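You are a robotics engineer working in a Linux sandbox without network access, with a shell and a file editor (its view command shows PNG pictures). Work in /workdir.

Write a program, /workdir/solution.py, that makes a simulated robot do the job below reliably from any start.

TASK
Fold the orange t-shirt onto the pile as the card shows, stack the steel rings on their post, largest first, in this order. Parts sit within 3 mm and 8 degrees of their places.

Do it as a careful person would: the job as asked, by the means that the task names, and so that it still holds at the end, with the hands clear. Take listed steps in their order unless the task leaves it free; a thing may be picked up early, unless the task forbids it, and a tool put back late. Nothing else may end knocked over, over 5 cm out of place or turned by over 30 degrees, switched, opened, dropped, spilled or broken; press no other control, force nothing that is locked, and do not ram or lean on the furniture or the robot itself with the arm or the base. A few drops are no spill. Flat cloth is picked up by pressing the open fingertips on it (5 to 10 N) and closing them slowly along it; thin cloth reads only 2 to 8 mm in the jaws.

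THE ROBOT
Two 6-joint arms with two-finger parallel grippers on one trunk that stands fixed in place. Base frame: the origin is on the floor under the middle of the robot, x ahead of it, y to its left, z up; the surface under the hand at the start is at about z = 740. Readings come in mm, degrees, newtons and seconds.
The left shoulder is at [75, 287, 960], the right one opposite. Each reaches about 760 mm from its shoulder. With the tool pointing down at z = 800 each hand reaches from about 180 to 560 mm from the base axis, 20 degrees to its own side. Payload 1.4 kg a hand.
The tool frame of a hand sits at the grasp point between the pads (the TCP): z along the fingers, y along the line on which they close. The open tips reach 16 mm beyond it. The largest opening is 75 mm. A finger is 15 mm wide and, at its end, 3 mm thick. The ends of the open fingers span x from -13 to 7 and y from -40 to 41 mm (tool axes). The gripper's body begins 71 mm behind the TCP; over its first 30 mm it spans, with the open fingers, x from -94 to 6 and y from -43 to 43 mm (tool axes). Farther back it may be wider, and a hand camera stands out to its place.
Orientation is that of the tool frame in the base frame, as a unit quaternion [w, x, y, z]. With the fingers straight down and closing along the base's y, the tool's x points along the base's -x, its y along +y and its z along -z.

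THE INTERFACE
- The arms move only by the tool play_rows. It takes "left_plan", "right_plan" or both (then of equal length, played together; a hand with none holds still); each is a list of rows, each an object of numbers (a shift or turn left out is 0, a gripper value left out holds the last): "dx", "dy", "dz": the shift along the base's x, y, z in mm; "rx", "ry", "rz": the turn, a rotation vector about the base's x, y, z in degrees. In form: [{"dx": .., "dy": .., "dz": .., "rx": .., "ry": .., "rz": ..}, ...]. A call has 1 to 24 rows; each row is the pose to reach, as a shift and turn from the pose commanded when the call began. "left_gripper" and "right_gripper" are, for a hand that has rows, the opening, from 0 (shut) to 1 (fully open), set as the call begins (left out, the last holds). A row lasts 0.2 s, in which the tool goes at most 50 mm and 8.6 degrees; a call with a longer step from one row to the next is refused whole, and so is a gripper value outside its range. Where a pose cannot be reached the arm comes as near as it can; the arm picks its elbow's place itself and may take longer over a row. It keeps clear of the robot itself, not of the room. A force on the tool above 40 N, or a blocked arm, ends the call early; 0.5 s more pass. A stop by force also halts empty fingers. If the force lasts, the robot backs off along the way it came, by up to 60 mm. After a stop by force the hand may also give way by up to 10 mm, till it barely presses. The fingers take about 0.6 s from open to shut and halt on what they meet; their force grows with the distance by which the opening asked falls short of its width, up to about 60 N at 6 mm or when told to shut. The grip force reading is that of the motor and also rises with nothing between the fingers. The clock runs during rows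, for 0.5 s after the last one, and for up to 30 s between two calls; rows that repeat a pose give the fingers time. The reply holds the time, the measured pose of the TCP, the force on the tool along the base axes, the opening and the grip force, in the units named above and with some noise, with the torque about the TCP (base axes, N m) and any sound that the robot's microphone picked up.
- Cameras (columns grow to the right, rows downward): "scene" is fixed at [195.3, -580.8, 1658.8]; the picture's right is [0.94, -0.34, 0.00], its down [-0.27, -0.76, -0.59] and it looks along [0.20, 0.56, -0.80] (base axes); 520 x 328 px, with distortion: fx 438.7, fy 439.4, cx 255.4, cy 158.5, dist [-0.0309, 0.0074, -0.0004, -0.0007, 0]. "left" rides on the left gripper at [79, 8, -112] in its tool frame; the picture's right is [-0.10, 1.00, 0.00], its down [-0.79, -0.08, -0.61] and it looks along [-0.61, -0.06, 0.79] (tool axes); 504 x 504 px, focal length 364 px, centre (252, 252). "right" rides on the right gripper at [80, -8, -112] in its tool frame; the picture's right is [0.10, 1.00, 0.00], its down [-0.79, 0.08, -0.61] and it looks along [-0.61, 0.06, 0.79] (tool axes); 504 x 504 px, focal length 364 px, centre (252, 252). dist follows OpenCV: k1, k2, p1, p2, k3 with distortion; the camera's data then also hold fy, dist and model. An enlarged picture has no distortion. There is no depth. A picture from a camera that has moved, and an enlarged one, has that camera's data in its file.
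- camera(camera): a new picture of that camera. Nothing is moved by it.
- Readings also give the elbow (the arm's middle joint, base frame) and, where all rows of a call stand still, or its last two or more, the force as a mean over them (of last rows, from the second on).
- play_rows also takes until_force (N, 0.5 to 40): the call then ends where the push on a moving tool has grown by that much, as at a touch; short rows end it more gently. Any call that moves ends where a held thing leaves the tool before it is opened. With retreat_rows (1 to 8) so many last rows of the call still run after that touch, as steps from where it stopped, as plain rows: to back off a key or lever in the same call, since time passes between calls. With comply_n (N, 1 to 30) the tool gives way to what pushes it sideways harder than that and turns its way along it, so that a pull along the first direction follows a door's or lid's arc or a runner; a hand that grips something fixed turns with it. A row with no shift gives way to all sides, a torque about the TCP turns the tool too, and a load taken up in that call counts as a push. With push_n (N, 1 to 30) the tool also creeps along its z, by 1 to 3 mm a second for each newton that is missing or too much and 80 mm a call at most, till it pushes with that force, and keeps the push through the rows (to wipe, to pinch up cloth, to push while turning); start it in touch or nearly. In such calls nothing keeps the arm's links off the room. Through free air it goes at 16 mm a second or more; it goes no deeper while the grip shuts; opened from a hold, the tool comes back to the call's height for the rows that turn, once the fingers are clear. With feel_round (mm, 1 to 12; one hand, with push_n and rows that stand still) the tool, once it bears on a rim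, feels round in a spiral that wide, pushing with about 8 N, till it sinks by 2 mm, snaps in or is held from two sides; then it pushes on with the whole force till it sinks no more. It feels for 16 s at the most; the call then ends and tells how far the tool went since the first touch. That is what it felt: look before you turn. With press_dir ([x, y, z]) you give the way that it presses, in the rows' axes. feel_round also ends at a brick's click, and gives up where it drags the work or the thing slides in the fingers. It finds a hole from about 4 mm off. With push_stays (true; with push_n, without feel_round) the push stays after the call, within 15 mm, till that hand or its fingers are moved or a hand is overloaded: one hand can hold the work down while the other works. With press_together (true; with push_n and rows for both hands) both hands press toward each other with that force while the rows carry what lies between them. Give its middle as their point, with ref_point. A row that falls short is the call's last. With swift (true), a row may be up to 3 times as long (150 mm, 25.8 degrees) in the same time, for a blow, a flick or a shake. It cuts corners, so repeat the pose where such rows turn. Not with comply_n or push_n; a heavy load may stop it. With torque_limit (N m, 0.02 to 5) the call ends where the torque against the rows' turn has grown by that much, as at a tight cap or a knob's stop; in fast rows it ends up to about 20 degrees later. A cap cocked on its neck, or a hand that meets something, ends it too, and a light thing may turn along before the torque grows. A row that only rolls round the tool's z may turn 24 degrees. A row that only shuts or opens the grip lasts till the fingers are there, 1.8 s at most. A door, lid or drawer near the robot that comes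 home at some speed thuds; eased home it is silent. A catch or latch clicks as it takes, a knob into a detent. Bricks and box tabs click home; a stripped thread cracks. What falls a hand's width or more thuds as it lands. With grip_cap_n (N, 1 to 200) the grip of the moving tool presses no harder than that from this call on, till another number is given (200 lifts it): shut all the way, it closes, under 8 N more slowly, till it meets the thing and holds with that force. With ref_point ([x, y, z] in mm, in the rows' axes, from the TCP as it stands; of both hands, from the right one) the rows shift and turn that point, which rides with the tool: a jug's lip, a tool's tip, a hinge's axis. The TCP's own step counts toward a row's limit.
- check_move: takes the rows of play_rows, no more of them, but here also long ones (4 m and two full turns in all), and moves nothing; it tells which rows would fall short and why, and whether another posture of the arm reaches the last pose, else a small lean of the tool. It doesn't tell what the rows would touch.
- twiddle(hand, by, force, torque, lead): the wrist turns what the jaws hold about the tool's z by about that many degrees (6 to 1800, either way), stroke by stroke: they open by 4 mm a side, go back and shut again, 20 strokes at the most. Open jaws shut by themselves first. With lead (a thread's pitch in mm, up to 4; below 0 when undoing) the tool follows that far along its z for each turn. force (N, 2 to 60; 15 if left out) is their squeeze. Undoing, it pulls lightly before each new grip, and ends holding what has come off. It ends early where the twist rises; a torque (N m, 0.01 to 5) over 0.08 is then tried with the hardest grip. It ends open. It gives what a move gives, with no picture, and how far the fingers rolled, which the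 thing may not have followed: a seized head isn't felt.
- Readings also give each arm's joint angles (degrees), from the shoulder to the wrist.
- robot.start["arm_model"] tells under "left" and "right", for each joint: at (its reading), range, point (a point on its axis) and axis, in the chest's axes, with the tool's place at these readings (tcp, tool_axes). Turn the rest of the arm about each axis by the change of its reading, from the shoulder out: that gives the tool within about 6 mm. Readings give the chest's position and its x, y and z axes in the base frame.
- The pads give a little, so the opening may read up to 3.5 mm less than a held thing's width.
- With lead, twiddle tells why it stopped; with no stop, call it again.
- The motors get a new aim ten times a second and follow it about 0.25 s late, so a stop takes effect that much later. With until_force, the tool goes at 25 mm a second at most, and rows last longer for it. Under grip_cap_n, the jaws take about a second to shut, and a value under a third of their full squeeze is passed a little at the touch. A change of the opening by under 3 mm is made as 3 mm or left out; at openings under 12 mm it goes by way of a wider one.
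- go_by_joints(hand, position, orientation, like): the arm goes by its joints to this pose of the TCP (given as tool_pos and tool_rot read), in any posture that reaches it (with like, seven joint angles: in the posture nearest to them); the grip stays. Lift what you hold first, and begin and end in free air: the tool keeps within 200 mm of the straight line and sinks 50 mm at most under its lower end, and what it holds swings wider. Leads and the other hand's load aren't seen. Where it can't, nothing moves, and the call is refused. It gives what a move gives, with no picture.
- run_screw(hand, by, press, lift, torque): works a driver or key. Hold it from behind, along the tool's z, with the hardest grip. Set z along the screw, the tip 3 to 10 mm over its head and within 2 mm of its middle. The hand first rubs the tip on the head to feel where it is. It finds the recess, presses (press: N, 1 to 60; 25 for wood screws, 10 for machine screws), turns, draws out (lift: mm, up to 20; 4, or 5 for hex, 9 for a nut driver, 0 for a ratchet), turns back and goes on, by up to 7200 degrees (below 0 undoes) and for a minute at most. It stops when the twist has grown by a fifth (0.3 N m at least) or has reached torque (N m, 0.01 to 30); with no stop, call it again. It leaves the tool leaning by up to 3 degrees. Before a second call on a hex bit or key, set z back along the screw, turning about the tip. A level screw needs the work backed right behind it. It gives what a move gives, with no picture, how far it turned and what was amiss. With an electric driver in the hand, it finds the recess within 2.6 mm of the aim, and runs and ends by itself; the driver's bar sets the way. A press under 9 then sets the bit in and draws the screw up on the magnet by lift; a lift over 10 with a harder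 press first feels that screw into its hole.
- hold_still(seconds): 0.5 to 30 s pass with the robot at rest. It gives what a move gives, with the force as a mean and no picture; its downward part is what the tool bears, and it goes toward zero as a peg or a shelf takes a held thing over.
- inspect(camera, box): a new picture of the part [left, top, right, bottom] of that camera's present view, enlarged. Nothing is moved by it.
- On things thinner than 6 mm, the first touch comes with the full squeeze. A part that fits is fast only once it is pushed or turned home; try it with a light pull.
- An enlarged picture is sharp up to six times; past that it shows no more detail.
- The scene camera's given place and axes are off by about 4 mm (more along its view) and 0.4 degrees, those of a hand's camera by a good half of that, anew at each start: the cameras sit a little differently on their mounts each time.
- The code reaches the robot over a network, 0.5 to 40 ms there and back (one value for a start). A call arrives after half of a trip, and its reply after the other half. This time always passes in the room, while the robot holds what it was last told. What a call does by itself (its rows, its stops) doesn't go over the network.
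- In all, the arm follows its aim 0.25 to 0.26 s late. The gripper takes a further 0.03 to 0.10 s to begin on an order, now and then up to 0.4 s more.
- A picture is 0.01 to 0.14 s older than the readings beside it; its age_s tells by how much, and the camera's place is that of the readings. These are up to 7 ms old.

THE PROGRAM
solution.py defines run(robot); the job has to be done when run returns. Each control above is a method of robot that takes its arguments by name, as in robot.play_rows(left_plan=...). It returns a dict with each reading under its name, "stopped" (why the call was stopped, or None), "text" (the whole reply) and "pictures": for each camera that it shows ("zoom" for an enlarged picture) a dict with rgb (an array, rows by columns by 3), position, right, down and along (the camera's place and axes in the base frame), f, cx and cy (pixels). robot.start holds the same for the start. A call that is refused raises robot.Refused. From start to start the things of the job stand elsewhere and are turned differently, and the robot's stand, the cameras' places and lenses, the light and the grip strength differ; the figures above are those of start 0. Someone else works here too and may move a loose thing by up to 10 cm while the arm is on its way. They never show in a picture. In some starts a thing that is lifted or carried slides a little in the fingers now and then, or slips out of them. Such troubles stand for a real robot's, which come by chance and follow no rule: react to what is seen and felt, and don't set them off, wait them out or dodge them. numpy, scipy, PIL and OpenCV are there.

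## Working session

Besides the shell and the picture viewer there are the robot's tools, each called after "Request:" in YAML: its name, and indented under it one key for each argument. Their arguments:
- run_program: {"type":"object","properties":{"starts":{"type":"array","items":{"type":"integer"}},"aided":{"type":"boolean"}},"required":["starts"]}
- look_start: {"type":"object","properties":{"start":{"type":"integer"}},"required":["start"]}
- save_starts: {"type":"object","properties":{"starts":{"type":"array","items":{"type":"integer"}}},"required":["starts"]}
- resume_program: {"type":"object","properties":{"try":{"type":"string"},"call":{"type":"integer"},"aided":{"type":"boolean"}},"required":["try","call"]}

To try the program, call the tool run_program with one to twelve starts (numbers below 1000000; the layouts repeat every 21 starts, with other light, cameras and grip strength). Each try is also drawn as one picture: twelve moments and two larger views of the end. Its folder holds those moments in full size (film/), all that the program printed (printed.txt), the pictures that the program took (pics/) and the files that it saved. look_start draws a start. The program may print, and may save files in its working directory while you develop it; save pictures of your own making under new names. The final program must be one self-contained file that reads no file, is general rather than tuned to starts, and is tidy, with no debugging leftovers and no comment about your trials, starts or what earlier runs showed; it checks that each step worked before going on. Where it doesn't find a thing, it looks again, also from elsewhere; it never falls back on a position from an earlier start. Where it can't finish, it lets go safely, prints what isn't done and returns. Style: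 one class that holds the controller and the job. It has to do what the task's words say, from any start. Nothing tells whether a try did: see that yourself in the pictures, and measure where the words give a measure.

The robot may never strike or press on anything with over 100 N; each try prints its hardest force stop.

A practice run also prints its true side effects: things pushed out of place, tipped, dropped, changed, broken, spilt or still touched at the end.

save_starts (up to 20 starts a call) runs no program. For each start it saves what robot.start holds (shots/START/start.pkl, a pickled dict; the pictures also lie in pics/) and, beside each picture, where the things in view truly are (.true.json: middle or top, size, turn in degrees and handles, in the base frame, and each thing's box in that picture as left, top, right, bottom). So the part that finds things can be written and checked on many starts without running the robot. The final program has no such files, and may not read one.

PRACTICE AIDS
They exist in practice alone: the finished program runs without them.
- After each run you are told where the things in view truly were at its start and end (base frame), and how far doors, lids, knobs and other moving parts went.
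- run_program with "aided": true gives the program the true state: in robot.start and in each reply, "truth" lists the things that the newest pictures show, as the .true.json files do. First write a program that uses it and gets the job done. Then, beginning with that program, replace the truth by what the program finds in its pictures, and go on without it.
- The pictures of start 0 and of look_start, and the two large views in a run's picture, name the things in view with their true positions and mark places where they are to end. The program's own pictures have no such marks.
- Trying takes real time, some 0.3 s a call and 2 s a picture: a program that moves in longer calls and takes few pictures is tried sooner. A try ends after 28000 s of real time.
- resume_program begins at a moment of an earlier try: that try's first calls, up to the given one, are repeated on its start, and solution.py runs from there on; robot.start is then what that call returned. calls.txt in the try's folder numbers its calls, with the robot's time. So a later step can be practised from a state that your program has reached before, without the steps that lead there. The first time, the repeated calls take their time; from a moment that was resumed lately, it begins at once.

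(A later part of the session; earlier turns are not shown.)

```bash
cd /workdir; cat src/20_sight.py dev/base.py dev/r2.py mk.sh
```

```text
    # --------------------------------------------------------------- pictures

    def look(self, camera, box=None):
        """A picture with its camera's place; the box, if given, is enlarged."""
        if box is None:
            picture = self.call('camera', camera=camera)['pictures'][camera]
        else:
            box = [int(side) for side in box]
            picture = self.call('inspect', camera=camera, box=box)['pictures']['zoom']
        pivot = self.state.get(camera + '_tool_pos', picture['position'])
        return self.view(picture, pivot)

    @staticmethod
    def view(picture, pivot):
        return dict(rgb=np.asarray(picture['rgb'], np.float32), eye=vec(*picture['position']),
                    axes=np.column_stack([picture[k] for k in ('right', 'down', 'along')]),
                    f=picture['f'], centre=vec(picture['cx'], picture['cy']) - 0.5, pivot=vec(*pivot))

    @staticmethod
    def corrected(view, swing, shift=0):
        """The view of a camera that is truly turned about its pivot, and shifted, by this much."""
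        rot = turn(swing)
        return dict(view, axes=rot @ view['axes'],
                    eye=view['pivot'] + shift + rot @ (view['eye'] - view['pivot']))

    @staticmethod
    def project(view, points):
        d = (points - view['eye']) @ view['axes']
        return view['f'] * d[..., :2] / np.maximum(d[..., 2:], 1) + view['centre']

    @staticmethod
    def ground(view, pixels, height):
        """Where the rays through pixels meet a level."""
        flat = (pixels - view['centre']) / view['f']
        rays = np.concatenate([flat, np.ones_like(flat[..., :1])], -1) @ view['axes'].T
        return view['eye'] + rays * (height - view['eye'][2]) / np.minimum(rays[..., 2:], -1e-3)

    @staticmethod
    def sample(image, pixels):
        grid = pixels.astype(np.float32)
        return cv2.remap(image, grid[..., 0], grid[..., 1], cv2.INTER_LINEAR,
                         borderMode=cv2.BORDER_REPLICATE)

    def traced(self, view, points, tangents):
        """Pixels of an outline, and its normals there."""
        pixels = self.project(view, points)
        along = self.project(view, points + 0.01 * tangents) - pixels
        along /= np.linalg.norm(along, axis=-1, keepdims=True) + 1e-12
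        return pixels, along[..., ::-1] * [-1, 1]

    @staticmethod
    def tones(view):
        return np.log(cv2.GaussianBlur(view['rgb'], (0, 0), 0.8) + 25)

    def grain(self, view):
        """The direction of the edge at each pixel, as a doubled angle that fades where there is none."""
        gy, gx = np.gradient(self.tones(view), axis=(0, 1))
        xx, xy, yy = (cv2.GaussianBlur((a * b).sum(2), (0, 0), 0.9)
                      for a, b in ((gx, gx), (gx, gy), (gy, gy)))
        return np.dstack([xx - yy, 2 * xy]) / (xx + yy + 6e-4)[..., None]

    def evidence(self, view, grain, points, tangents):
        """For each of many outlines, how well it lies on edges: from 0 to 1."""
        pixels, normal = self.traced(view, points, tangents)
        seen = self.sample(grain, pixels)
        fit = seen[..., 0] * (normal[..., 0] ** 2 - normal[..., 1] ** 2)
        fit += seen[..., 1] * 2 * normal[..., 0] * normal[..., 1]
        return (fit * ((pixels >= 0) & (pixels < grain.shape[1::-1])).all(-1)).mean(-1)

    def snap(self, image, outline, start, spread, reaches, least, falling=False):
        """Fits the parameters of an outline to the nearest edges across it.

        Gives them with the share of the outline that ends up on an edge."""
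        x = start
        for reach in reaches:
            pixels, normal = outline(x)
            steps = np.arange(-reach - 0.75, reach + 0.8, 0.5)
            cuts = self.sample(image, pixels[:, None] + normal[:, None] * steps[:, None])
            rise = cuts[:, 2:] - cuts[:, :-2]
            power = -rise if falling else np.linalg.norm(rise, axis=-1)
            steps, index = steps[1:-1], np.arange(len(pixels))
            best = np.clip((power / (1 + (steps / reach) ** 2)).argmax(1), 1, len(steps) - 2)
            a, b, c = (power[index, best + k] for k in (-1, 0, 1))
            across = steps[best] + np.clip(0.25 * (a - c) / np.minimum(a - 2 * b + c, -1e-9), -1, 1)
            found = pixels + normal * across[:, None]
            good = (b > least) & ((found > 2) & (found < vec(*image.shape[1::-1]) - 3)).all(1)

            def misses(x):
                off = ((outline(x)[0] - found) * normal).sum(1)[good] / (0.3 + 0.1 * reach)
                return np.r_[np.sign(off) * np.sqrt(np.log1p(off ** 2)), (x - start) / spread]

            x = least_squares(misses, x, x_scale=spread, max_nfev=15).x
        return x, (np.abs(misses(x)[:-len(x)]) < 1.3).sum() / len(pixels)

    def from_above(self, view, height, xs, ys):
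        """The picture laid on a level, a pixel to the millimetre, with the places of its pixels.

        The last of the three marks what the camera sees there past its own shut fingers."""
        places = np.dstack(np.meshgrid(np.arange(*xs), np.arange(*ys), [height], indexing='ij'))
        pixels = self.project(view, places)
        across, down = np.moveaxis((pixels - view['centre']) / view['f'], -1, 0)
        seen = ((pixels >= 1) & (pixels < vec(*view['rgb'].shape[1::-1]) - 2)).all(-1)
        seen &= (np.abs(across) > 0.72 * (down + 0.21)) & (down < 0.38)
        return self.sample(view['rgb'], pixels), places, seen

# ---------------------------------------------------------------- dev
import os,sys,time,pickle
np.set_printoptions(precision=1, suppress=True, linewidth=170)
A=vec; rv=turn
def quiet(): sys.stdout=open('log.txt','w',buffering=1)
def startno(): return int(os.getcwd().split('start')[1].split('_')[0])
def save(name,rgb): cv2.imwrite(name,np.ascontiguousarray(rgb[...,::-1]))
def proj(pic,P):
    d=np.atleast_2d(P)-pic['position']
    z=d@pic['along']; x=d@pic['right']/z; y=d@pic['down']/z
    if 'dist' in pic:
        k1,k2,p1,p2,k3=pic['dist']; r2=x*x+y*y; g=1+k1*r2+k2*r2**2+k3*r2**3
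        x,y=x*g+2*p1*x*y+p2*(r2+2*x*x),y*g+p1*(r2+2*y*y)+2*p2*x*y
    return np.c_[pic['f']*x+pic['cx'],pic.get('fy',pic['f'])*y+pic['cy']]
class Dev(Job):
    n=0; t0=time.time()
    def call(s,name,**a):
        r=Job.call(s,name,**a); s.n+=1
        if r.get('stopped'): print('STOP',s.n,r['stopped'])
        ex={k:v for k,v in r.items() if not k.startswith(('left_','right_','chest','stop','hardest')) and 'joints allow' not in k and 'of its own' not in k and k not in('clock','text','pictures','truth','arm_model','taken')}
        if ex: print('NOTE',s.n,str(ex)[:300])
        return r
    def cam(s,c): return s.call('camera',camera=c)['pictures'][c]
    def zoom(s,box,c='scene'): return s.call('inspect',camera=c,box=[int(b) for b in box])['pictures']['zoom']
    def tcp(s,h): return np.array(s.state[h+'_tool_pos'],float)
    def truth(s,name):
        for t in s.state.get('truth',[]):
            if t['name']==name: return t
    def log(s,tag,h='left'):
        st=s.state; p,R=s.pose(h); g,G=s.pose(h,s.goal[h])
        print(f"[{s.n}] {tag} t={st['clock']} rt={time.time()-s.t0:.0f} tip={p} err={p-g} {turn_of(R@G.T)} z={R[:,2].round(2).tolist()} F={st[h+'_force']} o={st[h+'_opening']}",flush=True)
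    def check(s,name):
        d={k:v for k,v in s.__dict__.items() if k!='robot'}; d['state']={k:v for k,v in s.state.items() if k!='pictures'}
        pickle.dump(d,open(f'ck_{name}.pkl','wb')); print('CHECK',name,s.n)
    @classmethod
    def resume(c,robot,path):
        s=c.__new__(c); s.__dict__.update(pickle.load(open(path,'rb'))); s.robot=robot; s.state.update(robot.start); return s
H='right'
class R2(Dev):
    def keep(s,name,view): 
        s.k+=1; pickle.dump(dict(view,rgb=view['rgb'].astype(np.uint8),rot=s.pose(H)[1],truth=s.state.get('truth'),post=s.post,opening=s.opening(H)),open(f'v{s.k:03d}_{name}.pkl','wb'))
    def look(s,c,box=None):
        v=Job.look(s,c,box); s.keep('zoom' if box else c,v); return v
    def tr(s,size): return [A(*t['centre'],t['tilt']) for t in s.state.get('truth',[]) if 'ring' in t['name'] and t['size'][0]==size]
    def survey(s,vp):
        Job.survey(s,vp); print('survey',s.plate,[(int(r['size']),r['centre'][:2].astype(int).tolist(),round(float(r['score']),2)) for r in s.loose])
    def fit_ring(s,v,size,*a):
        r=Job.fit_ring(s,v,size,*a); print(f'  ring v{s.k}',r[0],r[1],round(r[2],2),'true',s.tr(size)); return r
    def fit_plate(s,*a):
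        r=Job.fit_plate(s,*a); print('  plate',r[0],np.degrees(r[1][:2,2]),round(r[2],2)); return r
    def sight_hole(s,size):
        r=Job.sight_hole(s,size)
        if r: t=s.tr(size); print('  HOLE mouth',r[0],'way',r[1],'tilt',r[2],'miss',s.miss(H),'F',s.state['right_force'],'TOP',t and t[0][:3]+r[1]-6*UP)
        return r
    def creep(s,hands):
        h=hands[0]; a=s.goal[h]-s.joints(h); r=Job.creep(s,hands)
        print('    creep',np.round(a*100).astype(int),np.round((s.goal[h]-s.joints(h))*100).astype(int),s.miss(h)); return r
    def pick_ring(s,hand,size,c,lean,rot):
        print('PICK',hand,size,c,lean,round(heading(rot[:,1])-90-s.bearing(hand,c))); r=Job.pick_ring(s,hand,size,c,lean,rot); s.log(f'picked {r}',hand); return r
    def touch_down(s,t,*a,**k):
        Job.touch_down(s,t,*a,**k)
        for h in t: s.log('down',h)
    def is_stacked(s,*a):
        r=Job.is_stacked(s,*a); s.log(f'STACKED {a} {r}',H); return r
def run(robot):
    quiet(); b=R2(robot); b.k=0
    b.park('left'); b.travel({H:(A(300,-200,990),attitude(0))},0); b.cam(H); T=b.state['truth']; b.cam('scene')
    t=max([t for t in T+b.state['truth']+robot.start['truth'] if t['name'].startswith('folded')],key=lambda t:t['centre'][2]); b.pile=(A(*t['centre'][:2],0),rv([0,0,t['yaw']+90]))
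    try: b.stack_rings()
    except Unfinished as e: print('UNFINISHED',e)
#!/bin/bash
cd /workdir; cat "$@" > solution.py; python3 -m py_compile solution.py
```

```bash
cd /workdir; cat src/40_rings.py
```

```text
    # ---------------------------------------------------------- seeing rings

    @staticmethod
    def ring_edges(centre, size, eye, rot=np.eye(3), count=48):
        """The rim and the hole on a ring's top face, and its lower rim where it faces the eye."""
        toward = (eye - centre) @ rot
        bearing = np.arctan2(toward[..., 1:2], toward[..., :1])
        whole = np.linspace(0, 2 * np.pi, count, endpoint=False)
        angle = bearing + np.r_[whole, whole[::2], np.linspace(-1, 1, count // 4)]
        radius = np.repeat([size / 2, HOLE / 2, size / 2], [count, count // 2, count // 4])
        level = np.repeat([THICK / 2, -THICK / 2], [count + count // 2, count // 4]) + 0 * angle
        points = np.stack([radius * np.cos(angle), radius * np.sin(angle), level], -1)
        tangents = np.stack([-np.sin(angle), np.cos(angle), 0 * angle], -1)
        return centre[..., None, :] + points @ rot.T, tangents @ rot.T

    def fit_ring(self, view, size, guesses, spread):
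        """The best of the guessed centres, refined: centre, tilt, and how well it fits."""
        scores = self.evidence(view, self.grain(view), *self.ring_edges(guesses, size, view['eye']))

        def outline(x):
            return self.traced(view, *self.ring_edges(x[:3], size, view['eye'], turn([*x[3:], 0]), 96))

        x, share = self.snap(self.tones(view), outline, np.r_[guesses[scores.argmax()], 0, 0],
                             spread, (6, 3, 2, 2), 0.03)
        return x[:3], x[3:], share

    @staticmethod
    def blueness(view):
        rgb = cv2.GaussianBlur(view['rgb'], (0, 0), 0.7)
        return (rgb[..., 2] - rgb[..., 0]) / (rgb[..., 2] + rgb[..., 0] + 30)

    def rough_plate(self, view):
        """Centre and turn of the largest blue patch on the table that is about the plate's size."""
        count, labels, stats, _ = cv2.connectedComponentsWithStats(
            cv2.morphologyEx((self.blueness(view) > 0.25).astype(np.uint8), cv2.MORPH_CLOSE, np.ones((5, 5))))
        for i in 1 + np.argsort(-stats[1:, 4]):
            points = self.ground(view, np.argwhere(labels == i)[:, ::-1], PLATE_TOP)[:, :2]
            centre, sides, angle = cv2.minAreaRect(points.astype(np.float32))
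            if np.abs(vec(*sides) - PLATE).max() < 12:
                return vec(*centre, PLATE_TOP), angle
        return None

    def fit_plate(self, view, centre, axes, doubt):
        """The post's foot, the plate's axes and how well they fit, all as this camera reads them."""
        run = np.linspace(-0.47, 0.47, 30)[:, None]
        ways = [turn([0, 0, 90 * k])[:, 0] for k in range(4)]
        points = PLATE * np.vstack([run * way + np.cross(way, UP) / 2 for way in ways])
        tangents = np.repeat(ways, len(run), 0)

        def outline(x):
            rot = turn(x[3:]) @ axes
            return self.traced(view, x[:3] + points @ rot.T, tangents @ rot.T)

        x, share = self.snap(self.blueness(view), outline, np.r_[centre, 0, 0, 0],
                             vec(15, 15, 10, doubt, doubt, 2 * doubt), (36, 16, 6, 3, 2), 0.05, falling=True)
        return x[:3], turn(x[3:]) @ axes, share

    def rings_in(self, view, plate):
        """What looks like a loose ring in a view from above, each with the clutter around it."""
        rgb, places, seen = self.from_above(view, TABLE + THICK, (300, 790), (-540, 200))
        grain = self.grain(dict(rgb=rgb)) * seen[..., None]
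        x, y = np.meshgrid(*[np.arange(-36, 37)] * 2)
        double, radii = 2 * np.arctan2(y, x), np.arange(13, 33)

        def circle(radius):
            band = np.exp(-2 * (np.hypot(x, y) - radius) ** 2)
            return sum(cv2.filter2D(grain[..., k], -1, band * part(double) / band.sum())
                       for k, part in enumerate((np.cos, np.sin)))

        scores = np.dstack([circle(radius) for radius in radii]) + 0.4 * circle(HOLE / 2)[..., None]
        best, rings = scores.max(2) * (apart(places, plate) > 38), []
        while best.max() > 0.6:
            peak = np.unravel_index(best.argmax(), best.shape)
            size = min(RINGS, key=lambda size: abs(np.log(size / 2 / radii[scores[peak].argmax()])))
            rings.append(dict(centre=places[peak] - UP * THICK / 2, size=size, score=best.max()))
            best[apart(places, places[peak]) < size / 2 + 12] = 0
        clutter = self.clutter(rgb, places, seen, plate, rings)
        for ring in rings:
            others = apart(clutter, ring['centre']) > ring['size'] / 2 + 2
            ring['clutter'] = clutter[others] - flat(ring['centre'])
        return rings

    @staticmethod
    def clutter(rgb, places, seen, plate, rings):
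        """Points on all that isn't bare table, each at the height that it may reach."""
        tone = np.log(cv2.GaussianBlur(rgb, (0, 0), 2) + 10)
        tone -= np.median(tone[seen & (places[..., 0] > 430) & (places[..., 0] < 680)], axis=0)
        odd = ((np.ptp(tone, axis=2) > 0.13) | (tone.mean(2) < -1.0)) & seen
        tops = TALL * cv2.morphologyEx(odd.astype(np.uint8), cv2.MORPH_OPEN, np.ones((9, 9)))
        known = [(ring['centre'], ring['size'] / 2, TABLE + THICK) for ring in rings]
        known += [(plate, 40, PLATE_TOP), (plate, RINGS[0] / 2, PLATE_TOP + 36), (plate, 7, PLATE_TOP + POST)]
        for centre, radius, _ in known:
            tops[apart(places, centre) < radius + 18] = 0
        for centre, radius, top in known:
            tops[apart(places, centre) < radius] = top
        points = np.dstack([places[..., :2], tops])[::5, ::5].reshape(-1, 3)
        return points[points[:, 2] > 0]

    def survey(self, viewpoints):
        """Looks over the post and the rings with the right hand's camera."""
        self.park('left')
        views = []
        for x, y in viewpoints:
            self.travel({'right': (vec(x, y, 975), attitude(0))}, 0, hold=1)
            view = self.look('right')
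            plate = self.rough_plate(view)
            views.append((view, plate))
            self.plate = self.plate or plate
        self.loose = [] if self.plate is None else [
            ring for view, plate in views for ring in self.rings_in(view, (plate or self.plate)[0])]

    # --------------------------------------------------------- stacking rings

    def room(self, place, rot, width, clutter):
        """The least gap between the hand, with its fingertips at a place, and what stands around."""
        shell = [(x, side * (width / 2 + 3 + 0.3 * back), 16 - back) for back in np.linspace(0, 87, 8)
                 for x in (7, -3 - 0.45 * back, -13 - 0.93 * back) for side in (1, -1)]
        shell += [(x, y, -71) for x in (-94, -44, 6) for y in (-25, 0, 25)]
        shell += [(x, y, z) for x in (30, 62, 98) for y in (-26, 0, 26) for z in (-95, -130)]
        points = place + (shell - TIP) @ rot.T
        centre, axes = self.pile
        pile = [centre + axes @ (u, v, TALL + 10) for u in np.linspace(-125, 125, 26)
                for v in np.linspace(-105, 105, 22)]
        things = np.vstack([clutter, pile])
        things = things[apart(things, place) < 200]
        gaps = np.maximum(apart(points[:, None], things), points[:, None, 2] - things[:, 2])
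        return gaps.min(initial=100)

    def grasp_for(self, hand, centre, size, clutter, leans=(0, 14, 22, 30, 38, 46)):
        """Room, lean and attitude of the most upright grasp that the hand has room for."""
        place, bearing, best = flat(centre) + (TABLE + 3) * UP, self.bearing(hand, centre), None
        beyond = place + 10 * turn([0, 0, bearing])[:, 0]
        for lean in leans:
            for swing in (0, 20, -20, 40, -40, 60, -60, 80, -80, 100, -100):
                rot = attitude(bearing + swing, 0, lean)
                if self.can_reach(hand, beyond, rot):
                    grasp = self.room(place, rot, min(size + 22, OPEN), clutter), lean, rot
                    if grasp[0] > 12:
                        return grasp
                    best = grasp if best is None or grasp[0] > best[0] + 2 else best
        return best

    def ring_near(self, hand, size, centre, span):
        """The ring of this size that lies on the table about here, as the hand's camera sees it."""
        steps = np.linspace(-span, span, 2 * span // 3 * 2 + 1)
        guesses = flat(centre) + [(x, y, TABLE + THICK / 2) for x in steps for y in steps]
        found, _, share = self.fit_ring(self.look(hand), size, guesses, vec(6, 6, 5, 4, 4))
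        return found if share > 0.5 and abs(found[2] - TABLE - THICK / 2) < 14 else None

    def rise(self, hand):
        self.move({hand: (flat(self.aim(hand)[0]) + CARRY * UP, None)}, pace=25)

    def holds(self, hand, size):
        return abs(self.opening(hand) - size + 1.5) < 3.5

    def pick_ring(self, hand, size, centre, lean, rot):
        """Takes a ring off the table, looking at it twice on the way down."""
        over = rot @ (TIP - (-4 + 0.12 * lean, 0, 12))
        self.travel({hand: (flat(centre + over) + CARRY * UP, rot)}, min(size + 22, OPEN), hold=1)
        centre = self.ring_near(hand, size, centre, 45)
        if centre is not None:
            self.move({hand: (flat(centre + over) + (TABLE + 34) * UP, rot)}, pace=25, hold=1)
            self.settle([hand], 3)
            centre = self.ring_near(hand, size, centre, 18)
        if centre is None:
            self.rise(hand)
            return False
        self.touch_down({hand: (flat(centre + over) + (TABLE + 0.17 * lean) * UP, rot)}, 2)
        self.grip([hand], 0, 2)
        if not self.holds(hand, size):
            self.grip([hand], OPEN, 2)
        self.rise(hand)
        return self.holds(hand, size)

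    def bring_near(self, hand, size, lean):
        """Puts the held ring down left of the pile, where the right hand can take it upright."""
        others = [ring for ring in self.loose if ring['size'] != size] + [dict(centre=self.plate[0])]
        clutter = np.array([flat(ring['centre']) + (x, y, TALL if len(ring) == 1 else TABLE + THICK)
                            for ring in others for x in (-30, 0, 30) for y in (-30, 0, 30)])
        spots = [vec(x, self.pile[0][1] + y, TABLE + THICK / 2)
                 for x in range(310, 440, 30) for y in range(165, 320, 30)]
        for spot in sorted(spots, key=lambda spot: apart(spot, self.plate[0])):
            if apart(clutter, spot).min() < 60:
                continue
            down = self.grasp_for(hand, spot, size, clutter, [lean])
            up = self.grasp_for('right', spot, size, clutter, [0])
            if down and up and min(down[0], up[0]) > 12:
                break
        else:
            raise Unfinished('no free place to take a ring afresh')
        over = down[2] @ (TIP - (-4 + 0.12 * lean, 0, 12))
        self.travel({hand: (flat(spot + over) + CARRY * UP, down[2])})
        if not self.holds(hand, size):
            return False
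        self.move({hand: (flat(spot + over) + (TABLE + 25) * UP, down[2])}, pace=25)
        self.touch_down({hand: (flat(spot + over) + (TABLE + 0.17 * lean) * UP, down[2])}, 2)
        self.grip([hand], min(size + 22, OPEN), 2)
        self.rise(hand)
        self.park('left')
        return self.pick_ring('right', size, spot, 0, up[2])

    def sight_post(self):
        """Finds the post from close by, in the attitude in which the rings will go onto it."""
        foot, angle = self.plate
        rot = self.grasp_for('right', foot, RINGS[0], np.zeros((0, 3)), [0])[2]
        self.travel({'right': (flat(foot) + CARRY * UP, rot)}, OPEN, hold=1)
        foot, angle = self.rough_plate(self.look('right')) or self.plate
        self.move({'right': (foot + (POST + 20) * UP, rot)}, pace=25, hold=1)
        view = self.look('right', CLOSE_UP)
        foot, angle = self.rough_plate(view) or (foot, angle)
        foot, axes, share = self.fit_plate(view, foot, turn([0, 0, angle]), 4)
        self.rise('right')
        if share < 0.6:
            raise Unfinished('the post was not found')
        self.plate, self.post = (foot, angle), (foot, axes, rot)

    def sight_hole(self, size):
        """The lower mouth of the held ring's hole in the tool, the way from it to the post's top,
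        and the ring's tilt against the plate."""
        view = self.look('right', CLOSE_UP)
        tcp, rot = self.pose('right', point=np.zeros(3))
        foot, axes, plate_share = self.fit_plate(view, *self.post[:2], 1.5)
        guesses = tcp + [(x, y, z) for x in range(-22, 12) for y in range(-4, 5) for z in range(0, 26)] @ rot.T
        centre, tilt, ring_share = self.fit_ring(view, size, guesses, vec(4, 4, 4, 5, 5))
        if min(plate_share, ring_share) < 0.4:
            return None
        normal = turn([*tilt, 0])[:, 2]
        mouth = centre - normal * THICK / 2
        level = turn(np.degrees(np.cross(axes[:, 2], UP)))
        self.post = foot, axes, self.post[2]
        return ((mouth - tcp) @ rot, level @ (foot + POST * axes[:, 2] - mouth),
                np.degrees(np.cross(normal, axes[:, 2])))

    def step_to(self, place, rot, point):
        self.goal['right'] = self.solve('right', place, rot, self.goal['right'], point)
        return self.creep(['right'])

    def thread_ring(self, size, seat):
        """Lowers the held ring over the post, by sight, and leaves it at its seat."""
        hand, (foot, _, rot), mouth = 'right', self.post, vec(-5, 0, 18)
        top = foot + POST * UP
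        self.travel({hand: (flat(top) + CARRY * UP, rot)}, point=mouth)
        for _ in range(4):
            self.move({hand: (top + 20 * UP, rot)}, pace=20, point=mouth, hold=1)
            self.settle([hand], 4, 2)
            for gap in (11, 6, 3, 3, 3, None):
                seen = self.sight_hole(size) if self.holds(hand, size) else None
                if seen is None:
                    break
                mouth, way, tilt = seen
                top = self.pose(hand, point=mouth)[0] + way
                if gap is None or (way[2] > -8 and np.hypot(*way[:2]) < 1.2):
                    break
                if gap == 11 and np.linalg.norm(tilt) > 3:
                    rot = turn(tilt * min(1, 10 / np.linalg.norm(tilt))) @ rot
                self.step_to(top + gap * UP, rot, mouth)
            if not self.holds(hand, size):
                break
            if seen is None:
                continue
            for depth in (2, 7, 13):
                self.step_to(top - depth * UP, rot, mouth)
            seen = self.sight_hole(size) if self.holds(hand, size) else None
            if seen is not None and seen[1][2] > 6 and np.hypot(*seen[1][:2]) < 3.5:
                top = self.pose(hand, point=seen[0])[0] + seen[1]
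                self.move({hand: (top - (POST - seat - 1) * UP, rot)}, pace=8, point=seen[0], hold=1)
                self.grip([hand], min(size + 16, OPEN), 2)
                break
        self.rise(hand)

    def is_stacked(self, size, seat):
        """Whether a ring of this size lies level on the post at its seat."""
        foot, axes, rot = self.post
        self.move({'right': (foot + (POST + 35) * UP, rot)}, OPEN, hold=1)
        view = self.look('right', CLOSE_UP)
        foot, axes, _ = self.fit_plate(view, foot, axes, 1.5)
        place = foot + (seat + THICK / 2) * axes[:, 2]
        guesses = place + [(x, y, 0) for x in range(-3, 4) for y in range(-3, 4)]
        centre, _, share = self.fit_ring(view, size, guesses, vec(3, 3, 3, 3, 3))
        self.rise('right')
        return share > 0.45 and np.linalg.norm(centre - place) < 6

    def stack_ring(self, size, seat):
        found = [ring for ring in self.loose if ring['size'] == size
                 and not any(apart(ring['centre'], wrong) < 25 for wrong in self.wrong)]
        if not found:
            return False
        ring = max(found, key=lambda ring: ring['score'])
        clutter = ring['clutter'] + flat(ring['centre'])
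        grasps = {hand: self.grasp_for(hand, ring['centre'], size, clutter) for hand in HANDS}
        costs = {hand: grasp[1] + 10 * (hand == 'left') + 5 * max(12 - grasp[0], 0)
                 for hand, grasp in grasps.items() if grasp}
        if not costs:
            raise Unfinished('a ring lies out of reach')
        hand = min(costs, key=costs.get)
        _, lean, rot = grasps[hand]
        self.park('right' if hand == 'left' else 'left')
        if not self.pick_ring(hand, size, ring['centre'], lean, rot):
            self.wrong = [ring['centre']] if not self.wrong else []
            return False
        if (lean or hand == 'left') and not self.bring_near(hand, size, lean):
            return False
        self.thread_ring(size, seat)
        if self.holds('right', size):
            if not self.bring_near('right', size, 0):
                return False
            self.thread_ring(size, seat)
        if self.holds('right', size):
            raise Unfinished('a ring does not go onto the post')
        return self.is_stacked(size, seat)

    def stack_rings(self):
        viewpoints = [[(400, -80), (400, -260)], [(430, -170), (370, 0), (380, -330)]]
        for tried in range(2):
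            if self.plate is None:
                self.survey(viewpoints[tried])
        if self.plate is None:
            raise Unfinished('the post was not found')
        self.sight_post()
        for count, size in enumerate(RINGS):
            self.wrong = []
            for tried in range(6):
                if self.stack_ring(size, count * THICK):
                    break
                self.survey(viewpoints[tried % 2])
            else:
                raise Unfinished(f'the {size:.0f} mm ring is not on the post')
            self.loose = [ring for ring in self.loose if ring['size'] != size]
```

Request:
run_program:
  starts: [0,22,44,66,88,47,133,176,187,98,51,76]
  aided: true

```text
start 0: the program ran to its end; ended at 306 s after 208 calls; force stops 0; side effects: none; picture: runs/013_start0/film.png
truly, at the start (base frame, mm): orange t-shirt middle [415.0, 296.0, 742.0], its own corners (two of the hem, then the upper outer ends) [[185.0, 127.0, 742.0], [182.0, 460.0, 742.0], [527.0, 550.0, 743.0], [533.0, 45.0, 743.0]], the middle of its top edge [618.0, 298.0, 742.0], 100% lying open; large ballast ring middle [538.0, -168.0, 746.0], turned -92.0 degrees; medium ballast ring middle [569.0, -41.0, 746.0], turned -77.0 degrees; small ballast ring middle [487.0, -257.0, 746.0], turned 135.0 degrees; tiny ballast ring middle [605.0, -239.0, 746.0], turned 64.0 degrees; brown carton left bottom flap middle [250.0, -560.0, 748.0], turned to 0.0 degrees (shut 90.0, open 0.0); probe box middle [230.0, -360.0, 755.0], turned -87.0 degrees; brown carton left wall middle [335.0, -560.0, 748.0], turned to 2.0 degrees (shut 90.0, open 0.0); gauge block box middle [320.0, -360.0, 754.0], turned -94.0 degrees; brown carton front bottom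 flap middle [246.0, -595.0, 742.0], turned to 0.0 degrees (shut 90.0, open 0.0); brown carton middle [335.0, -595.0, 742.0], turned -90.0 degrees; load cell box middle [410.0, -360.0, 760.0], turned -85.0 degrees; brown carton left top flap middle [420.0, -560.0, 748.0], turned to 0.0 degrees (shut 90.0, open 0.0); brown carton front top flap middle [424.0, -595.0, 742.0], turned to 0.0 degrees (shut 90.0, open 0.0); brown carton back bottom flap middle [246.0, -745.0, 751.0], turned to 0.0 degrees (shut 90.0, open 0.0); folded orange t-shirt middle [288.0, -175.0, 771.0], turned -87.0 degrees
truly, at the end (base frame, mm): orange t-shirt middle [415.0, 291.0, 742.0], its own corners (two of the hem, then the upper outer ends) [[186.0, 124.0, 742.0], [185.0, 457.0, 742.0], [528.0, 543.0, 742.0], [528.0, 41.0, 742.0]], the middle of its top edge [615.0, 291.0, 742.0], 100% lying open; large ballast ring middle [479.0, -82.0, 754.0], turned 103.0 degrees; medium ballast ring middle [479.0, -82.0, 766.0], turned 162.0 degrees; small ballast ring middle [479.0, -82.0, 778.0], turned 160.0 degrees; tiny ballast ring middle [480.0, -82.0, 790.0], turned -12.0 degrees; folded orange t-shirt middle [288.0, -175.0, 771.0], turned -87.0 degrees; folded orange t-shirt middle [299.0, -170.0, 750.0], turned -90.0 degrees; folding card middle [734.0, -62.0, 834.0], turned -90.0 degrees; load cell box middle [410.0, -360.0, 760.0], turned -85.0 degrees; address label middle [560.0, -380.0, 815.0], turned -90.0 degrees; label feeder middle [586.0, -380.0, 777.0], turned -90.0 degrees; gauge block box middle [320.0, -360.0, 754.0], turned -94.0 degrees; probe box middle [230.0, -360.0, 755.0], turned -87.0 degrees
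truly, parts that move: brown carton left bottom flap turns from 90 (shut) to 0 (open) degrees: 0 at the start, 0 to 0 on the way, 0 at the end; brown carton left wall turns from 90 (shut) to 0 (open) degrees: 2 at the start, 2 to 2 on the way, 2 at the end; brown carton front bottom flap turns from 90 (shut) to 0 (open) degrees: 0 at the start, 0 to 0 on the way, 0 at the end; brown carton left top flap turns from 90 (shut) to 0 (open) degrees: 0 at the start, 0 to 0 on the way, 0 at the end; brown carton front top flap turns from 90 (shut) to 0 (open) degrees: 0 at the start, 0 to 0 on the way, 0 at the end; brown carton back bottom flap turns from 90 (shut) to 0 (open) degrees: 0 at the start, 0 to 0 on the way, 0 at the end; brown carton back wall turns from 90 (shut) to 0 (open) degrees: 178 at the start, 178 to 178 on the way, 178 at the end

start 22: the program ran to its end; ended at 257 s after 183 calls; force stops 1, the hardest at 40 N; side effects: none; picture: runs/013_start22/film.png
truly, at the start (base frame, mm): orange t-shirt middle [411.0, 298.0, 742.0], its own corners (two of the hem, then the upper outer ends) [[196.0, 110.0, 742.0], [165.0, 442.0, 742.0], [502.0, 560.0, 743.0], [549.0, 57.0, 743.0]], the middle of its top edge [613.0, 317.0, 742.0], 100% lying open; large ballast ring middle [480.0, -180.0, 746.0], turned -90.0 degrees; medium ballast ring middle [606.0, -108.0, 746.0], turned -51.0 degrees; small ballast ring middle [597.0, -242.0, 746.0], turned 15.0 degrees; tiny ballast ring middle [479.0, 4.0, 746.0], turned 140.0 degrees; probe box middle [230.0, -360.0, 755.0], turned -87.0 degrees; brown carton left bottom flap middle [250.0, -560.0, 748.0], turned to 0.0 degrees (shut 90.0, open 0.0); gauge block box middle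 [320.0, -360.0, 754.0], turned -94.0 degrees; brown carton left wall middle [335.0, -560.0, 748.0], turned to 2.0 degrees (shut 90.0, open 0.0); brown carton front bottom flap middle [246.0, -595.0, 742.0], turned to 0.0 degrees (shut 90.0, open 0.0); brown carton middle [335.0, -595.0, 742.0], turned -90.0 degrees; load cell box middle [410.0, -360.0, 760.0], turned -85.0 degrees; brown carton left top flap middle [420.0, -560.0, 748.0], turned to 0.0 degrees (shut 90.0, open 0.0); brown carton front top flap middle [424.0, -595.0, 742.0], turned to 0.0 degrees (shut 90.0, open 0.0); folded orange t-shirt middle [292.0, -92.0, 771.0], turned -91.0 degrees; address label middle [560.0, -380.0, 815.0], turned -90.0 degrees
truly, at the end (base frame, mm): orange t-shirt middle [411.0, 298.0, 742.0], its own corners (two of the hem, then the upper outer ends) [[196.0, 110.0, 742.0], [165.0, 442.0, 742.0], [502.0, 560.0, 743.0], [549.0, 57.0, 742.0]], the middle of its top edge [613.0, 317.0, 742.0], 100% lying open; large ballast ring middle [480.0, -82.0, 754.0], turned -98.0 degrees; medium ballast ring middle [480.0, -82.0, 766.0], turned 158.0 degrees; small ballast ring middle [480.0, -82.0, 778.0], turned -104.0 degrees; tiny ballast ring middle [481.0, -82.0, 790.0], turned -87.0 degrees; folded orange t-shirt middle [292.0, -92.0, 771.0], turned -91.0 degrees; folded orange t-shirt middle [302.0, -90.0, 750.0], turned -94.0 degrees; folding card middle [738.0, -130.0, 834.0], turned -89.0 degrees; load cell box middle [410.0, -360.0, 760.0], turned -85.0 degrees; address label middle [560.0, -380.0, 815.0], turned -90.0 degrees; label feeder middle [586.0, -380.0, 777.0], turned -90.0 degrees; gauge block box middle [320.0, -360.0, 754.0], turned -94.0 degrees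; probe box middle [230.0, -360.0, 755.0], turned -87.0 degrees
truly, parts that move: brown carton left bottom flap turns from 90 (shut) to 0 (open) degrees: 0 at the start, 0 to 0 on the way, 0 at the end; brown carton left wall turns from 90 (shut) to 0 (open) degrees: 2 at the start, 2 to 2 on the way, 2 at the end; brown carton front bottom flap turns from 90 (shut) to 0 (open) degrees: 0 at the start, 0 to 0 on the way, 0 at the end; brown carton left top flap turns from 90 (shut) to 0 (open) degrees: 0 at the start, 0 to 0 on the way, 0 at the end; brown carton front top flap turns from 90 (shut) to 0 (open) degrees: 0 at the start, 0 to 0 on the way, 0 at the end; brown carton back bottom flap turns from 90 (shut) to 0 (open) degrees: 0 at the start, 0 to 0 on the way, 0 at the end

start 44: the program ran to its end; ended at 205 s after 155 calls; force stops 0; side effects: none; picture: runs/013_start44/film.png
truly, at the start (base frame, mm): orange t-shirt middle [416.0, 297.0, 742.0], its own corners (two of the hem, then the upper outer ends) [[206.0, 103.0, 742.0], [166.0, 434.0, 742.0], [499.0, 561.0, 743.0], [561.0, 60.0, 743.0]], the middle of its top edge [617.0, 322.0, 742.0], 100% lying open; large ballast ring middle [490.0, -164.0, 746.0], turned -93.0 degrees; medium ballast ring middle [565.0, -47.0, 746.0], turned 99.0 degrees; small ballast ring middle [403.0, 33.0, 746.0], turned -107.0 degrees; tiny ballast ring middle [533.0, -235.0, 746.0], turned 107.0 degrees; brown carton left bottom flap middle [250.0, -560.0, 748.0], turned to 0.0 degrees (shut 90.0, open 0.0); probe box middle [230.0, -360.0, 755.0], turned -87.0 degrees; gauge block box middle [320.0, -360.0, 754.0], turned -94.0 degrees; brown carton left wall middle [335.0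, -560.0, 748.0], turned to 2.0 degrees (shut 90.0, open 0.0); brown carton front bottom flap middle [246.0, -595.0, 742.0], turned to 0.0 degrees (shut 90.0, open 0.0); brown carton middle [335.0, -595.0, 742.0], turned -90.0 degrees; load cell box middle [410.0, -360.0, 760.0], turned -85.0 degrees; brown carton left top flap middle [420.0, -560.0, 748.0], turned to 0.0 degrees (shut 90.0, open 0.0); brown carton front top flap middle [424.0, -595.0, 742.0], turned to 0.0 degrees (shut 90.0, open 0.0); address label middle [560.0, -380.0, 815.0], turned -90.0 degrees; brown carton back bottom flap middle [246.0, -745.0, 751.0], turned to 0.0 degrees (shut 90.0, open 0.0)
truly, at the end (base frame, mm): orange t-shirt middle [416.0, 297.0, 742.0], its own corners (two of the hem, then the upper outer ends) [[206.0, 103.0, 742.0], [166.0, 434.0, 742.0], [499.0, 561.0, 743.0], [561.0, 60.0, 743.0]], the middle of its top edge [617.0, 322.0, 742.0], 100% lying open; large ballast ring middle [481.0, -82.0, 754.0], turned -21.0 degrees; medium ballast ring middle [480.0, -82.0, 766.0], turned 63.0 degrees; small ballast ring middle [480.0, -82.0, 778.0], turned 82.0 degrees; tiny ballast ring middle [480.0, -81.0, 790.0], turned 90.0 degrees; folded orange t-shirt middle [288.0, -162.0, 771.0], turned -86.0 degrees; folded orange t-shirt middle [300.0, -155.0, 750.0], turned -88.0 degrees; folding card middle [736.0, -97.0, 834.0], turned -95.0 degrees; load cell box middle [410.0, -360.0, 760.0], turned -85.0 degrees; address label middle [560.0, -380.0, 815.0], turned -90.0 degrees; label feeder middle [586.0, -380.0, 777.0], turned -90.0 degrees; gauge block box middle [320.0, -360.0, 754.0], turned -94.0 degrees; probe box middle [230.0, -360.0, 755.0], turned -87.0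 degrees
truly, parts that move: brown carton left bottom flap turns from 90 (shut) to 0 (open) degrees: 0 at the start, 0 to 0 on the way, 0 at the end; brown carton left wall turns from 90 (shut) to 0 (open) degrees: 2 at the start, 2 to 2 on the way, 2 at the end; brown carton front bottom flap turns from 90 (shut) to 0 (open) degrees: 0 at the start, 0 to 0 on the way, 0 at the end; brown carton left top flap turns from 90 (shut) to 0 (open) degrees: 0 at the start, 0 to 0 on the way, 0 at the end; brown carton front top flap turns from 90 (shut) to 0 (open) degrees: 0 at the start, 0 to 0 on the way, 0 at the end; brown carton back bottom flap turns from 90 (shut) to 0 (open) degrees: 0 at the start, 0 to 0 on the way, 0 at the end

start 66: the program ran to its end; ended at 252 s after 164 calls; force stops 0; side effects: none; picture: runs/013_start66/film.png
truly, at the start (base frame, mm): orange t-shirt middle [422.0, 296.0, 742.0], its own corners (two of the hem, then the upper outer ends) [[202.0, 114.0, 742.0], [180.0, 446.0, 742.0], [519.0, 555.0, 743.0], [553.0, 51.0, 743.0]], the middle of its top edge [624.0, 309.0, 742.0], 100% lying open; large ballast ring middle [537.0, -164.0, 746.0], turned -82.0 degrees; medium ballast ring middle [558.0, -43.0, 746.0], turned 98.0 degrees; small ballast ring middle [642.0, -273.0, 746.0], turned 107.0 degrees; tiny ballast ring middle [483.0, -242.0, 746.0], turned 168.0 degrees; brown carton left bottom flap middle [250.0, -560.0, 748.0], turned to 0.0 degrees (shut 90.0, open 0.0); probe box middle [230.0, -360.0, 755.0], turned -87.0 degrees; brown carton left wall middle [335.0, -560.0, 748.0], turned to 2.0 degrees (shut 90.0, open 0.0); brown carton front bottom flap middle [246.0, -595.0, 742.0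], turned to 0.0 degrees (shut 90.0, open 0.0); gauge block box middle [320.0, -360.0, 754.0], turned -94.0 degrees; brown carton middle [335.0, -595.0, 742.0], turned -90.0 degrees; brown carton left top flap middle [420.0, -560.0, 748.0], turned to 0.0 degrees (shut 90.0, open 0.0); load cell box middle [410.0, -360.0, 760.0], turned -85.0 degrees; folded orange t-shirt middle [300.0, -141.0, 771.0], turned -90.0 degrees; folded orange t-shirt middle [310.0, -138.0, 750.0], turned -93.0 degrees; brown carton front top flap middle [424.0, -595.0, 742.0], turned to 0.0 degrees (shut 90.0, open 0.0)
truly, at the end (base frame, mm): orange t-shirt middle [422.0, 296.0, 742.0], its own corners (two of the hem, then the upper outer ends) [[202.0, 114.0, 742.0], [180.0, 446.0, 742.0], [519.0, 555.0, 743.0], [553.0, 51.0, 743.0]], the middle of its top edge [624.0, 309.0, 742.0], 100% lying open; large ballast ring middle [481.0, -82.0, 754.0], turned -92.0 degrees; medium ballast ring middle [480.0, -82.0, 766.0], turned -85.0 degrees; small ballast ring middle [642.0, -273.0, 746.0], turned 107.0 degrees; tiny ballast ring middle [483.0, -242.0, 746.0], turned 168.0 degrees; load cell box middle [410.0, -360.0, 760.0], turned -85.0 degrees; gauge block box middle [320.0, -360.0, 754.0], turned -94.0 degrees; address label middle [560.0, -380.0, 815.0], turned -90.0 degrees; probe box middle [230.0, -360.0, 755.0], turned -87.0 degrees; folded orange t-shirt middle [300.0, -141.0, 771.0], turned -90.0 degrees; label feeder middle [586.0, -380.0, 777.0], turned -90.0 degrees; folded orange t-shirt middle [310.0, -138.0, 750.0], turned -93.0 degrees; brown carton left top flap middle [420.0, -560.0, 748.0], turned to 0.0 degrees (shut 90.0, open 0.0); brown carton left wall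 middle [335.0, -560.0, 748.0], turned to 2.0 degrees (shut 90.0, open 0.0); brown carton left bottom flap middle [250.0, -560.0, 748.0], turned to 0.0 degrees (shut 90.0, open 0.0); brown carton front top flap middle [424.0, -595.0, 742.0], turned to 0.0 degrees (shut 90.0, open 0.0)
truly, parts that move: brown carton left bottom flap turns from 90 (shut) to 0 (open) degrees: 0 at the start, 0 to 0 on the way, 0 at the end; brown carton left wall turns from 90 (shut) to 0 (open) degrees: 2 at the start, 2 to 2 on the way, 2 at the end; brown carton front bottom flap turns from 90 (shut) to 0 (open) degrees: 0 at the start, 0 to 0 on the way, 0 at the end; brown carton left top flap turns from 90 (shut) to 0 (open) degrees: 0 at the start, 0 to 0 on the way, 0 at the end; brown carton front top flap turns from 90 (shut) to 0 (open) degrees: 0 at the start, 0 to 0 on the way, 0 at the end; brown carton back bottom flap turns from 90 (shut) to 0 (open) degrees: 0 at the start, 0 to 0 on the way, 0 at the end; brown carton back wall turns from 90 (shut) to 0 (open) degrees: 178 at the start, 178 to 178 on the way, 178 at the end

start 88: the program ran to its end; ended at 262 s after 180 calls; force stops 0; side effects: none; picture: runs/013_start88/film.png
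truly, at the start (base frame, mm): orange t-shirt middle [446.0, 179.0, 742.0], its own corners (two of the hem, then the upper outer ends) [[228.0, -4.0, 742.0], [203.0, 328.0, 742.0], [542.0, 440.0, 743.0], [580.0, -64.0, 743.0]], the middle of its top edge [648.0, 195.0, 742.0], 100% lying open; large ballast ring middle [530.0, -280.0, 746.0], turned -90.0 degrees; medium ballast ring middle [640.0, -117.0, 746.0], turned 70.0 degrees; small ballast ring middle [604.0, -238.0, 746.0], turned 67.0 degrees; tiny ballast ring middle [541.0, -379.0, 746.0], turned 68.0 degrees; probe box middle [280.0, -460.0, 755.0], turned -87.0 degrees; gauge block box middle [370.0, -460.0, 754.0], turned -94.0 degrees; brown carton left bottom flap middle [300.0, -660.0, 748.0], turned to 0.0 degrees (shut 90.0, open 0.0); brown carton front bottom flap middle [296.0, -695.0, 742.0], turned to 0.0 degrees (shut 90.0, open 0.0); brown carton left wall middle [385.0, -660.0, 748.0], turned to 2.0 degrees (shut 90.0, open 0.0); load cell box middle [460.0, -460.0, 760.0], turned -85.0 degrees; brown carton middle [385.0, -695.0, 742.0], turned -90.0 degrees; folded orange t-shirt middle [341.0, -236.0, 771.0], turned -87.0 degrees; brown carton left top flap middle [470.0, -660.0, 748.0], turned to 0.0 degrees (shut 90.0, open 0.0); folded orange t-shirt middle [352.0, -230.0, 750.0], turned -90.0 degrees; brown carton front top flap middle [474.0, -695.0, 742.0], turned to 0.0 degrees (shut 90.0, open 0.0)
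truly, at the end (base frame, mm): orange t-shirt middle [446.0, 179.0, 742.0], its own corners (two of the hem, then the upper outer ends) [[228.0, -4.0, 742.0], [203.0, 328.0, 742.0], [542.0, 440.0, 743.0], [580.0, -64.0, 743.0]], the middle of its top edge [648.0, 195.0, 742.0], 100% lying open; large ballast ring middle [530.0, -182.0, 754.0], turned -61.0 degrees; medium ballast ring middle [530.0, -182.0, 766.0], turned 47.0 degrees; small ballast ring middle [530.0, -182.0, 778.0], turned 131.0 degrees; tiny ballast ring middle [529.0, -182.0, 790.0], turned 29.0 degrees; folded orange t-shirt middle [341.0, -236.0, 771.0], turned -87.0 degrees; folded orange t-shirt middle [352.0, -230.0, 750.0], turned -90.0 degrees; folding card middle [776.0, -248.0, 834.0], turned -91.0 degrees; load cell box middle [460.0, -460.0, 760.0], turned -85.0 degrees; address label middle [610.0, -480.0, 815.0], turned -90.0 degrees; label feeder middle [636.0, -480.0, 777.0], turned -90.0 degrees; gauge block box middle [370.0, -460.0, 754.0], turned -94.0 degrees; probe box middle [280.0, -460.0, 755.0], turned -87.0 degrees
truly, parts that move: brown carton left bottom flap turns from 90 (shut) to 0 (open) degrees: 0 at the start, 0 to 0 on the way, 0 at the end; brown carton front bottom flap turns from 90 (shut) to 0 (open) degrees: 0 at the start, 0 to 0 on the way, 0 at the end; brown carton left wall turns from 90 (shut) to 0 (open) degrees: 2 at the start, 2 to 2 on the way, 2 at the end; brown carton left top flap turns from 90 (shut) to 0 (open) degrees: 0 at the start, 0 to 0 on the way, 0 at the end; brown carton front top flap turns from 90 (shut) to 0 (open) degrees: 0 at the start, 0 to 0 on the way, 0 at the end

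start 47: the program ran to its end; ended at 258 s after 160 calls; force stops 0; side effects: none; picture: runs/013_start47/film.png
truly, at the start (base frame, mm): orange t-shirt middle [458.0, 316.0, 742.0], its own corners (two of the hem, then the upper outer ends) [[232.0, 142.0, 742.0], [221.0, 475.0, 742.0], [564.0, 572.0, 743.0], [581.0, 68.0, 743.0]], the middle of its top edge [661.0, 323.0, 742.0], 100% lying open; large ballast ring middle [480.0, -180.0, 746.0], turned -90.0 degrees; medium ballast ring middle [602.0, -74.0, 746.0], turned 22.0 degrees; small ballast ring middle [553.0, -212.0, 746.0], turned 129.0 degrees; tiny ballast ring middle [671.0, -268.0, 746.0], turned 53.0 degrees; brown carton left bottom flap middle [250.0, -560.0, 748.0], turned to 0.0 degrees (shut 90.0, open 0.0); probe box middle [230.0, -360.0, 755.0], turned -87.0 degrees; brown carton left wall middle [335.0, -560.0, 748.0], turned to 2.0 degrees (shut 90.0, open 0.0); brown carton front bottom flap middle [246.0, -595.0, 742.0], turned to 0.0 degrees (shut 90.0, open 0.0); gauge block box middle [320.0, -360.0, 754.0], turned -94.0 degrees; folded orange t-shirt middle [285.0, -98.0, 771.0], turned -88.0 degrees; brown carton middle [335.0, -595.0, 742.0], turned -90.0 degrees; folded orange t-shirt middle [295.0, -94.0, 750.0], turned -91.0 degrees; load cell box middle [410.0, -360.0, 760.0], turned -85.0 degrees; brown carton left top flap middle [420.0, -560.0, 748.0], turned to 0.0 degrees (shut 90.0, open 0.0); brown carton front top flap middle [424.0, -595.0, 742.0], turned to 0.0 degrees (shut 90.0, open 0.0)
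truly, at the end (base frame, mm): orange t-shirt middle [458.0, 316.0, 742.0], its own corners (two of the hem, then the upper outer ends) [[232.0, 142.0, 742.0], [221.0, 475.0, 742.0], [564.0, 572.0, 743.0], [581.0, 68.0, 743.0]], the middle of its top edge [661.0, 323.0, 742.0], 100% lying open; large ballast ring middle [480.0, -82.0, 754.0], turned -57.0 degrees; medium ballast ring middle [480.0, -82.0, 766.0], turned -110.0 degrees; small ballast ring middle [480.0, -82.0, 778.0], turned 87.0 degrees; tiny ballast ring middle [671.0, -268.0, 746.0], turned 53.0 degrees; load cell box middle [410.0, -360.0, 760.0], turned -85.0 degrees; gauge block box middle [320.0, -360.0, 754.0], turned -94.0 degrees; address label middle [560.0, -380.0, 815.0], turned -90.0 degrees; probe box middle [230.0, -360.0, 755.0], turned -87.0 degrees; label feeder middle [586.0, -380.0, 777.0], turned -90.0 degrees; folded orange t-shirt middle [285.0, -98.0, 771.0], turned -88.0 degrees; brown carton left top flap middle [420.0, -560.0, 748.0], turned to 0.0 degrees (shut 90.0, open 0.0); brown carton left wall middle [335.0, -560.0, 748.0], turned to 2.0 degrees (shut 90.0, open 0.0); folded orange t-shirt middle [295.0, -94.0, 750.0], turned -91.0 degrees; brown carton left bottom flap middle [250.0, -560.0, 748.0], turned to 0.0 degrees (shut 90.0, open 0.0); brown carton middle [335.0, -595.0, 742.0], turned -90.0 degrees
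truly, parts that move: brown carton left bottom flap turns from 90 (shut) to 0 (open) degrees: 0 at the start, 0 to 0 on the way, 0 at the end; brown carton left wall turns from 90 (shut) to 0 (open) degrees: 2 at the start, 2 to 2 on the way, 2 at the end; brown carton front bottom flap turns from 90 (shut) to 0 (open) degrees: 0 at the start, 0 to 0 on the way, 0 at the end; brown carton left top flap turns from 90 (shut) to 0 (open) degrees: 0 at the start, 0 to 0 on the way, 0 at the end; brown carton front top flap turns from 90 (shut) to 0 (open) degrees: 0 at the start, 0 to 0 on the way, 0 at the end; brown carton back bottom flap turns from 90 (shut) to 0 (open) degrees: 0 at the start, 0 to 0 on the way, 0 at the end; brown carton back wall turns from 90 (shut) to 0 (open) degrees: 178 at the start, 178 to 178 on the way, 178 at the end

start 133: the program ran to its end; ended at 347 s after 256 calls; force stops 0; side effects: none; picture: runs/013_start133/film.png
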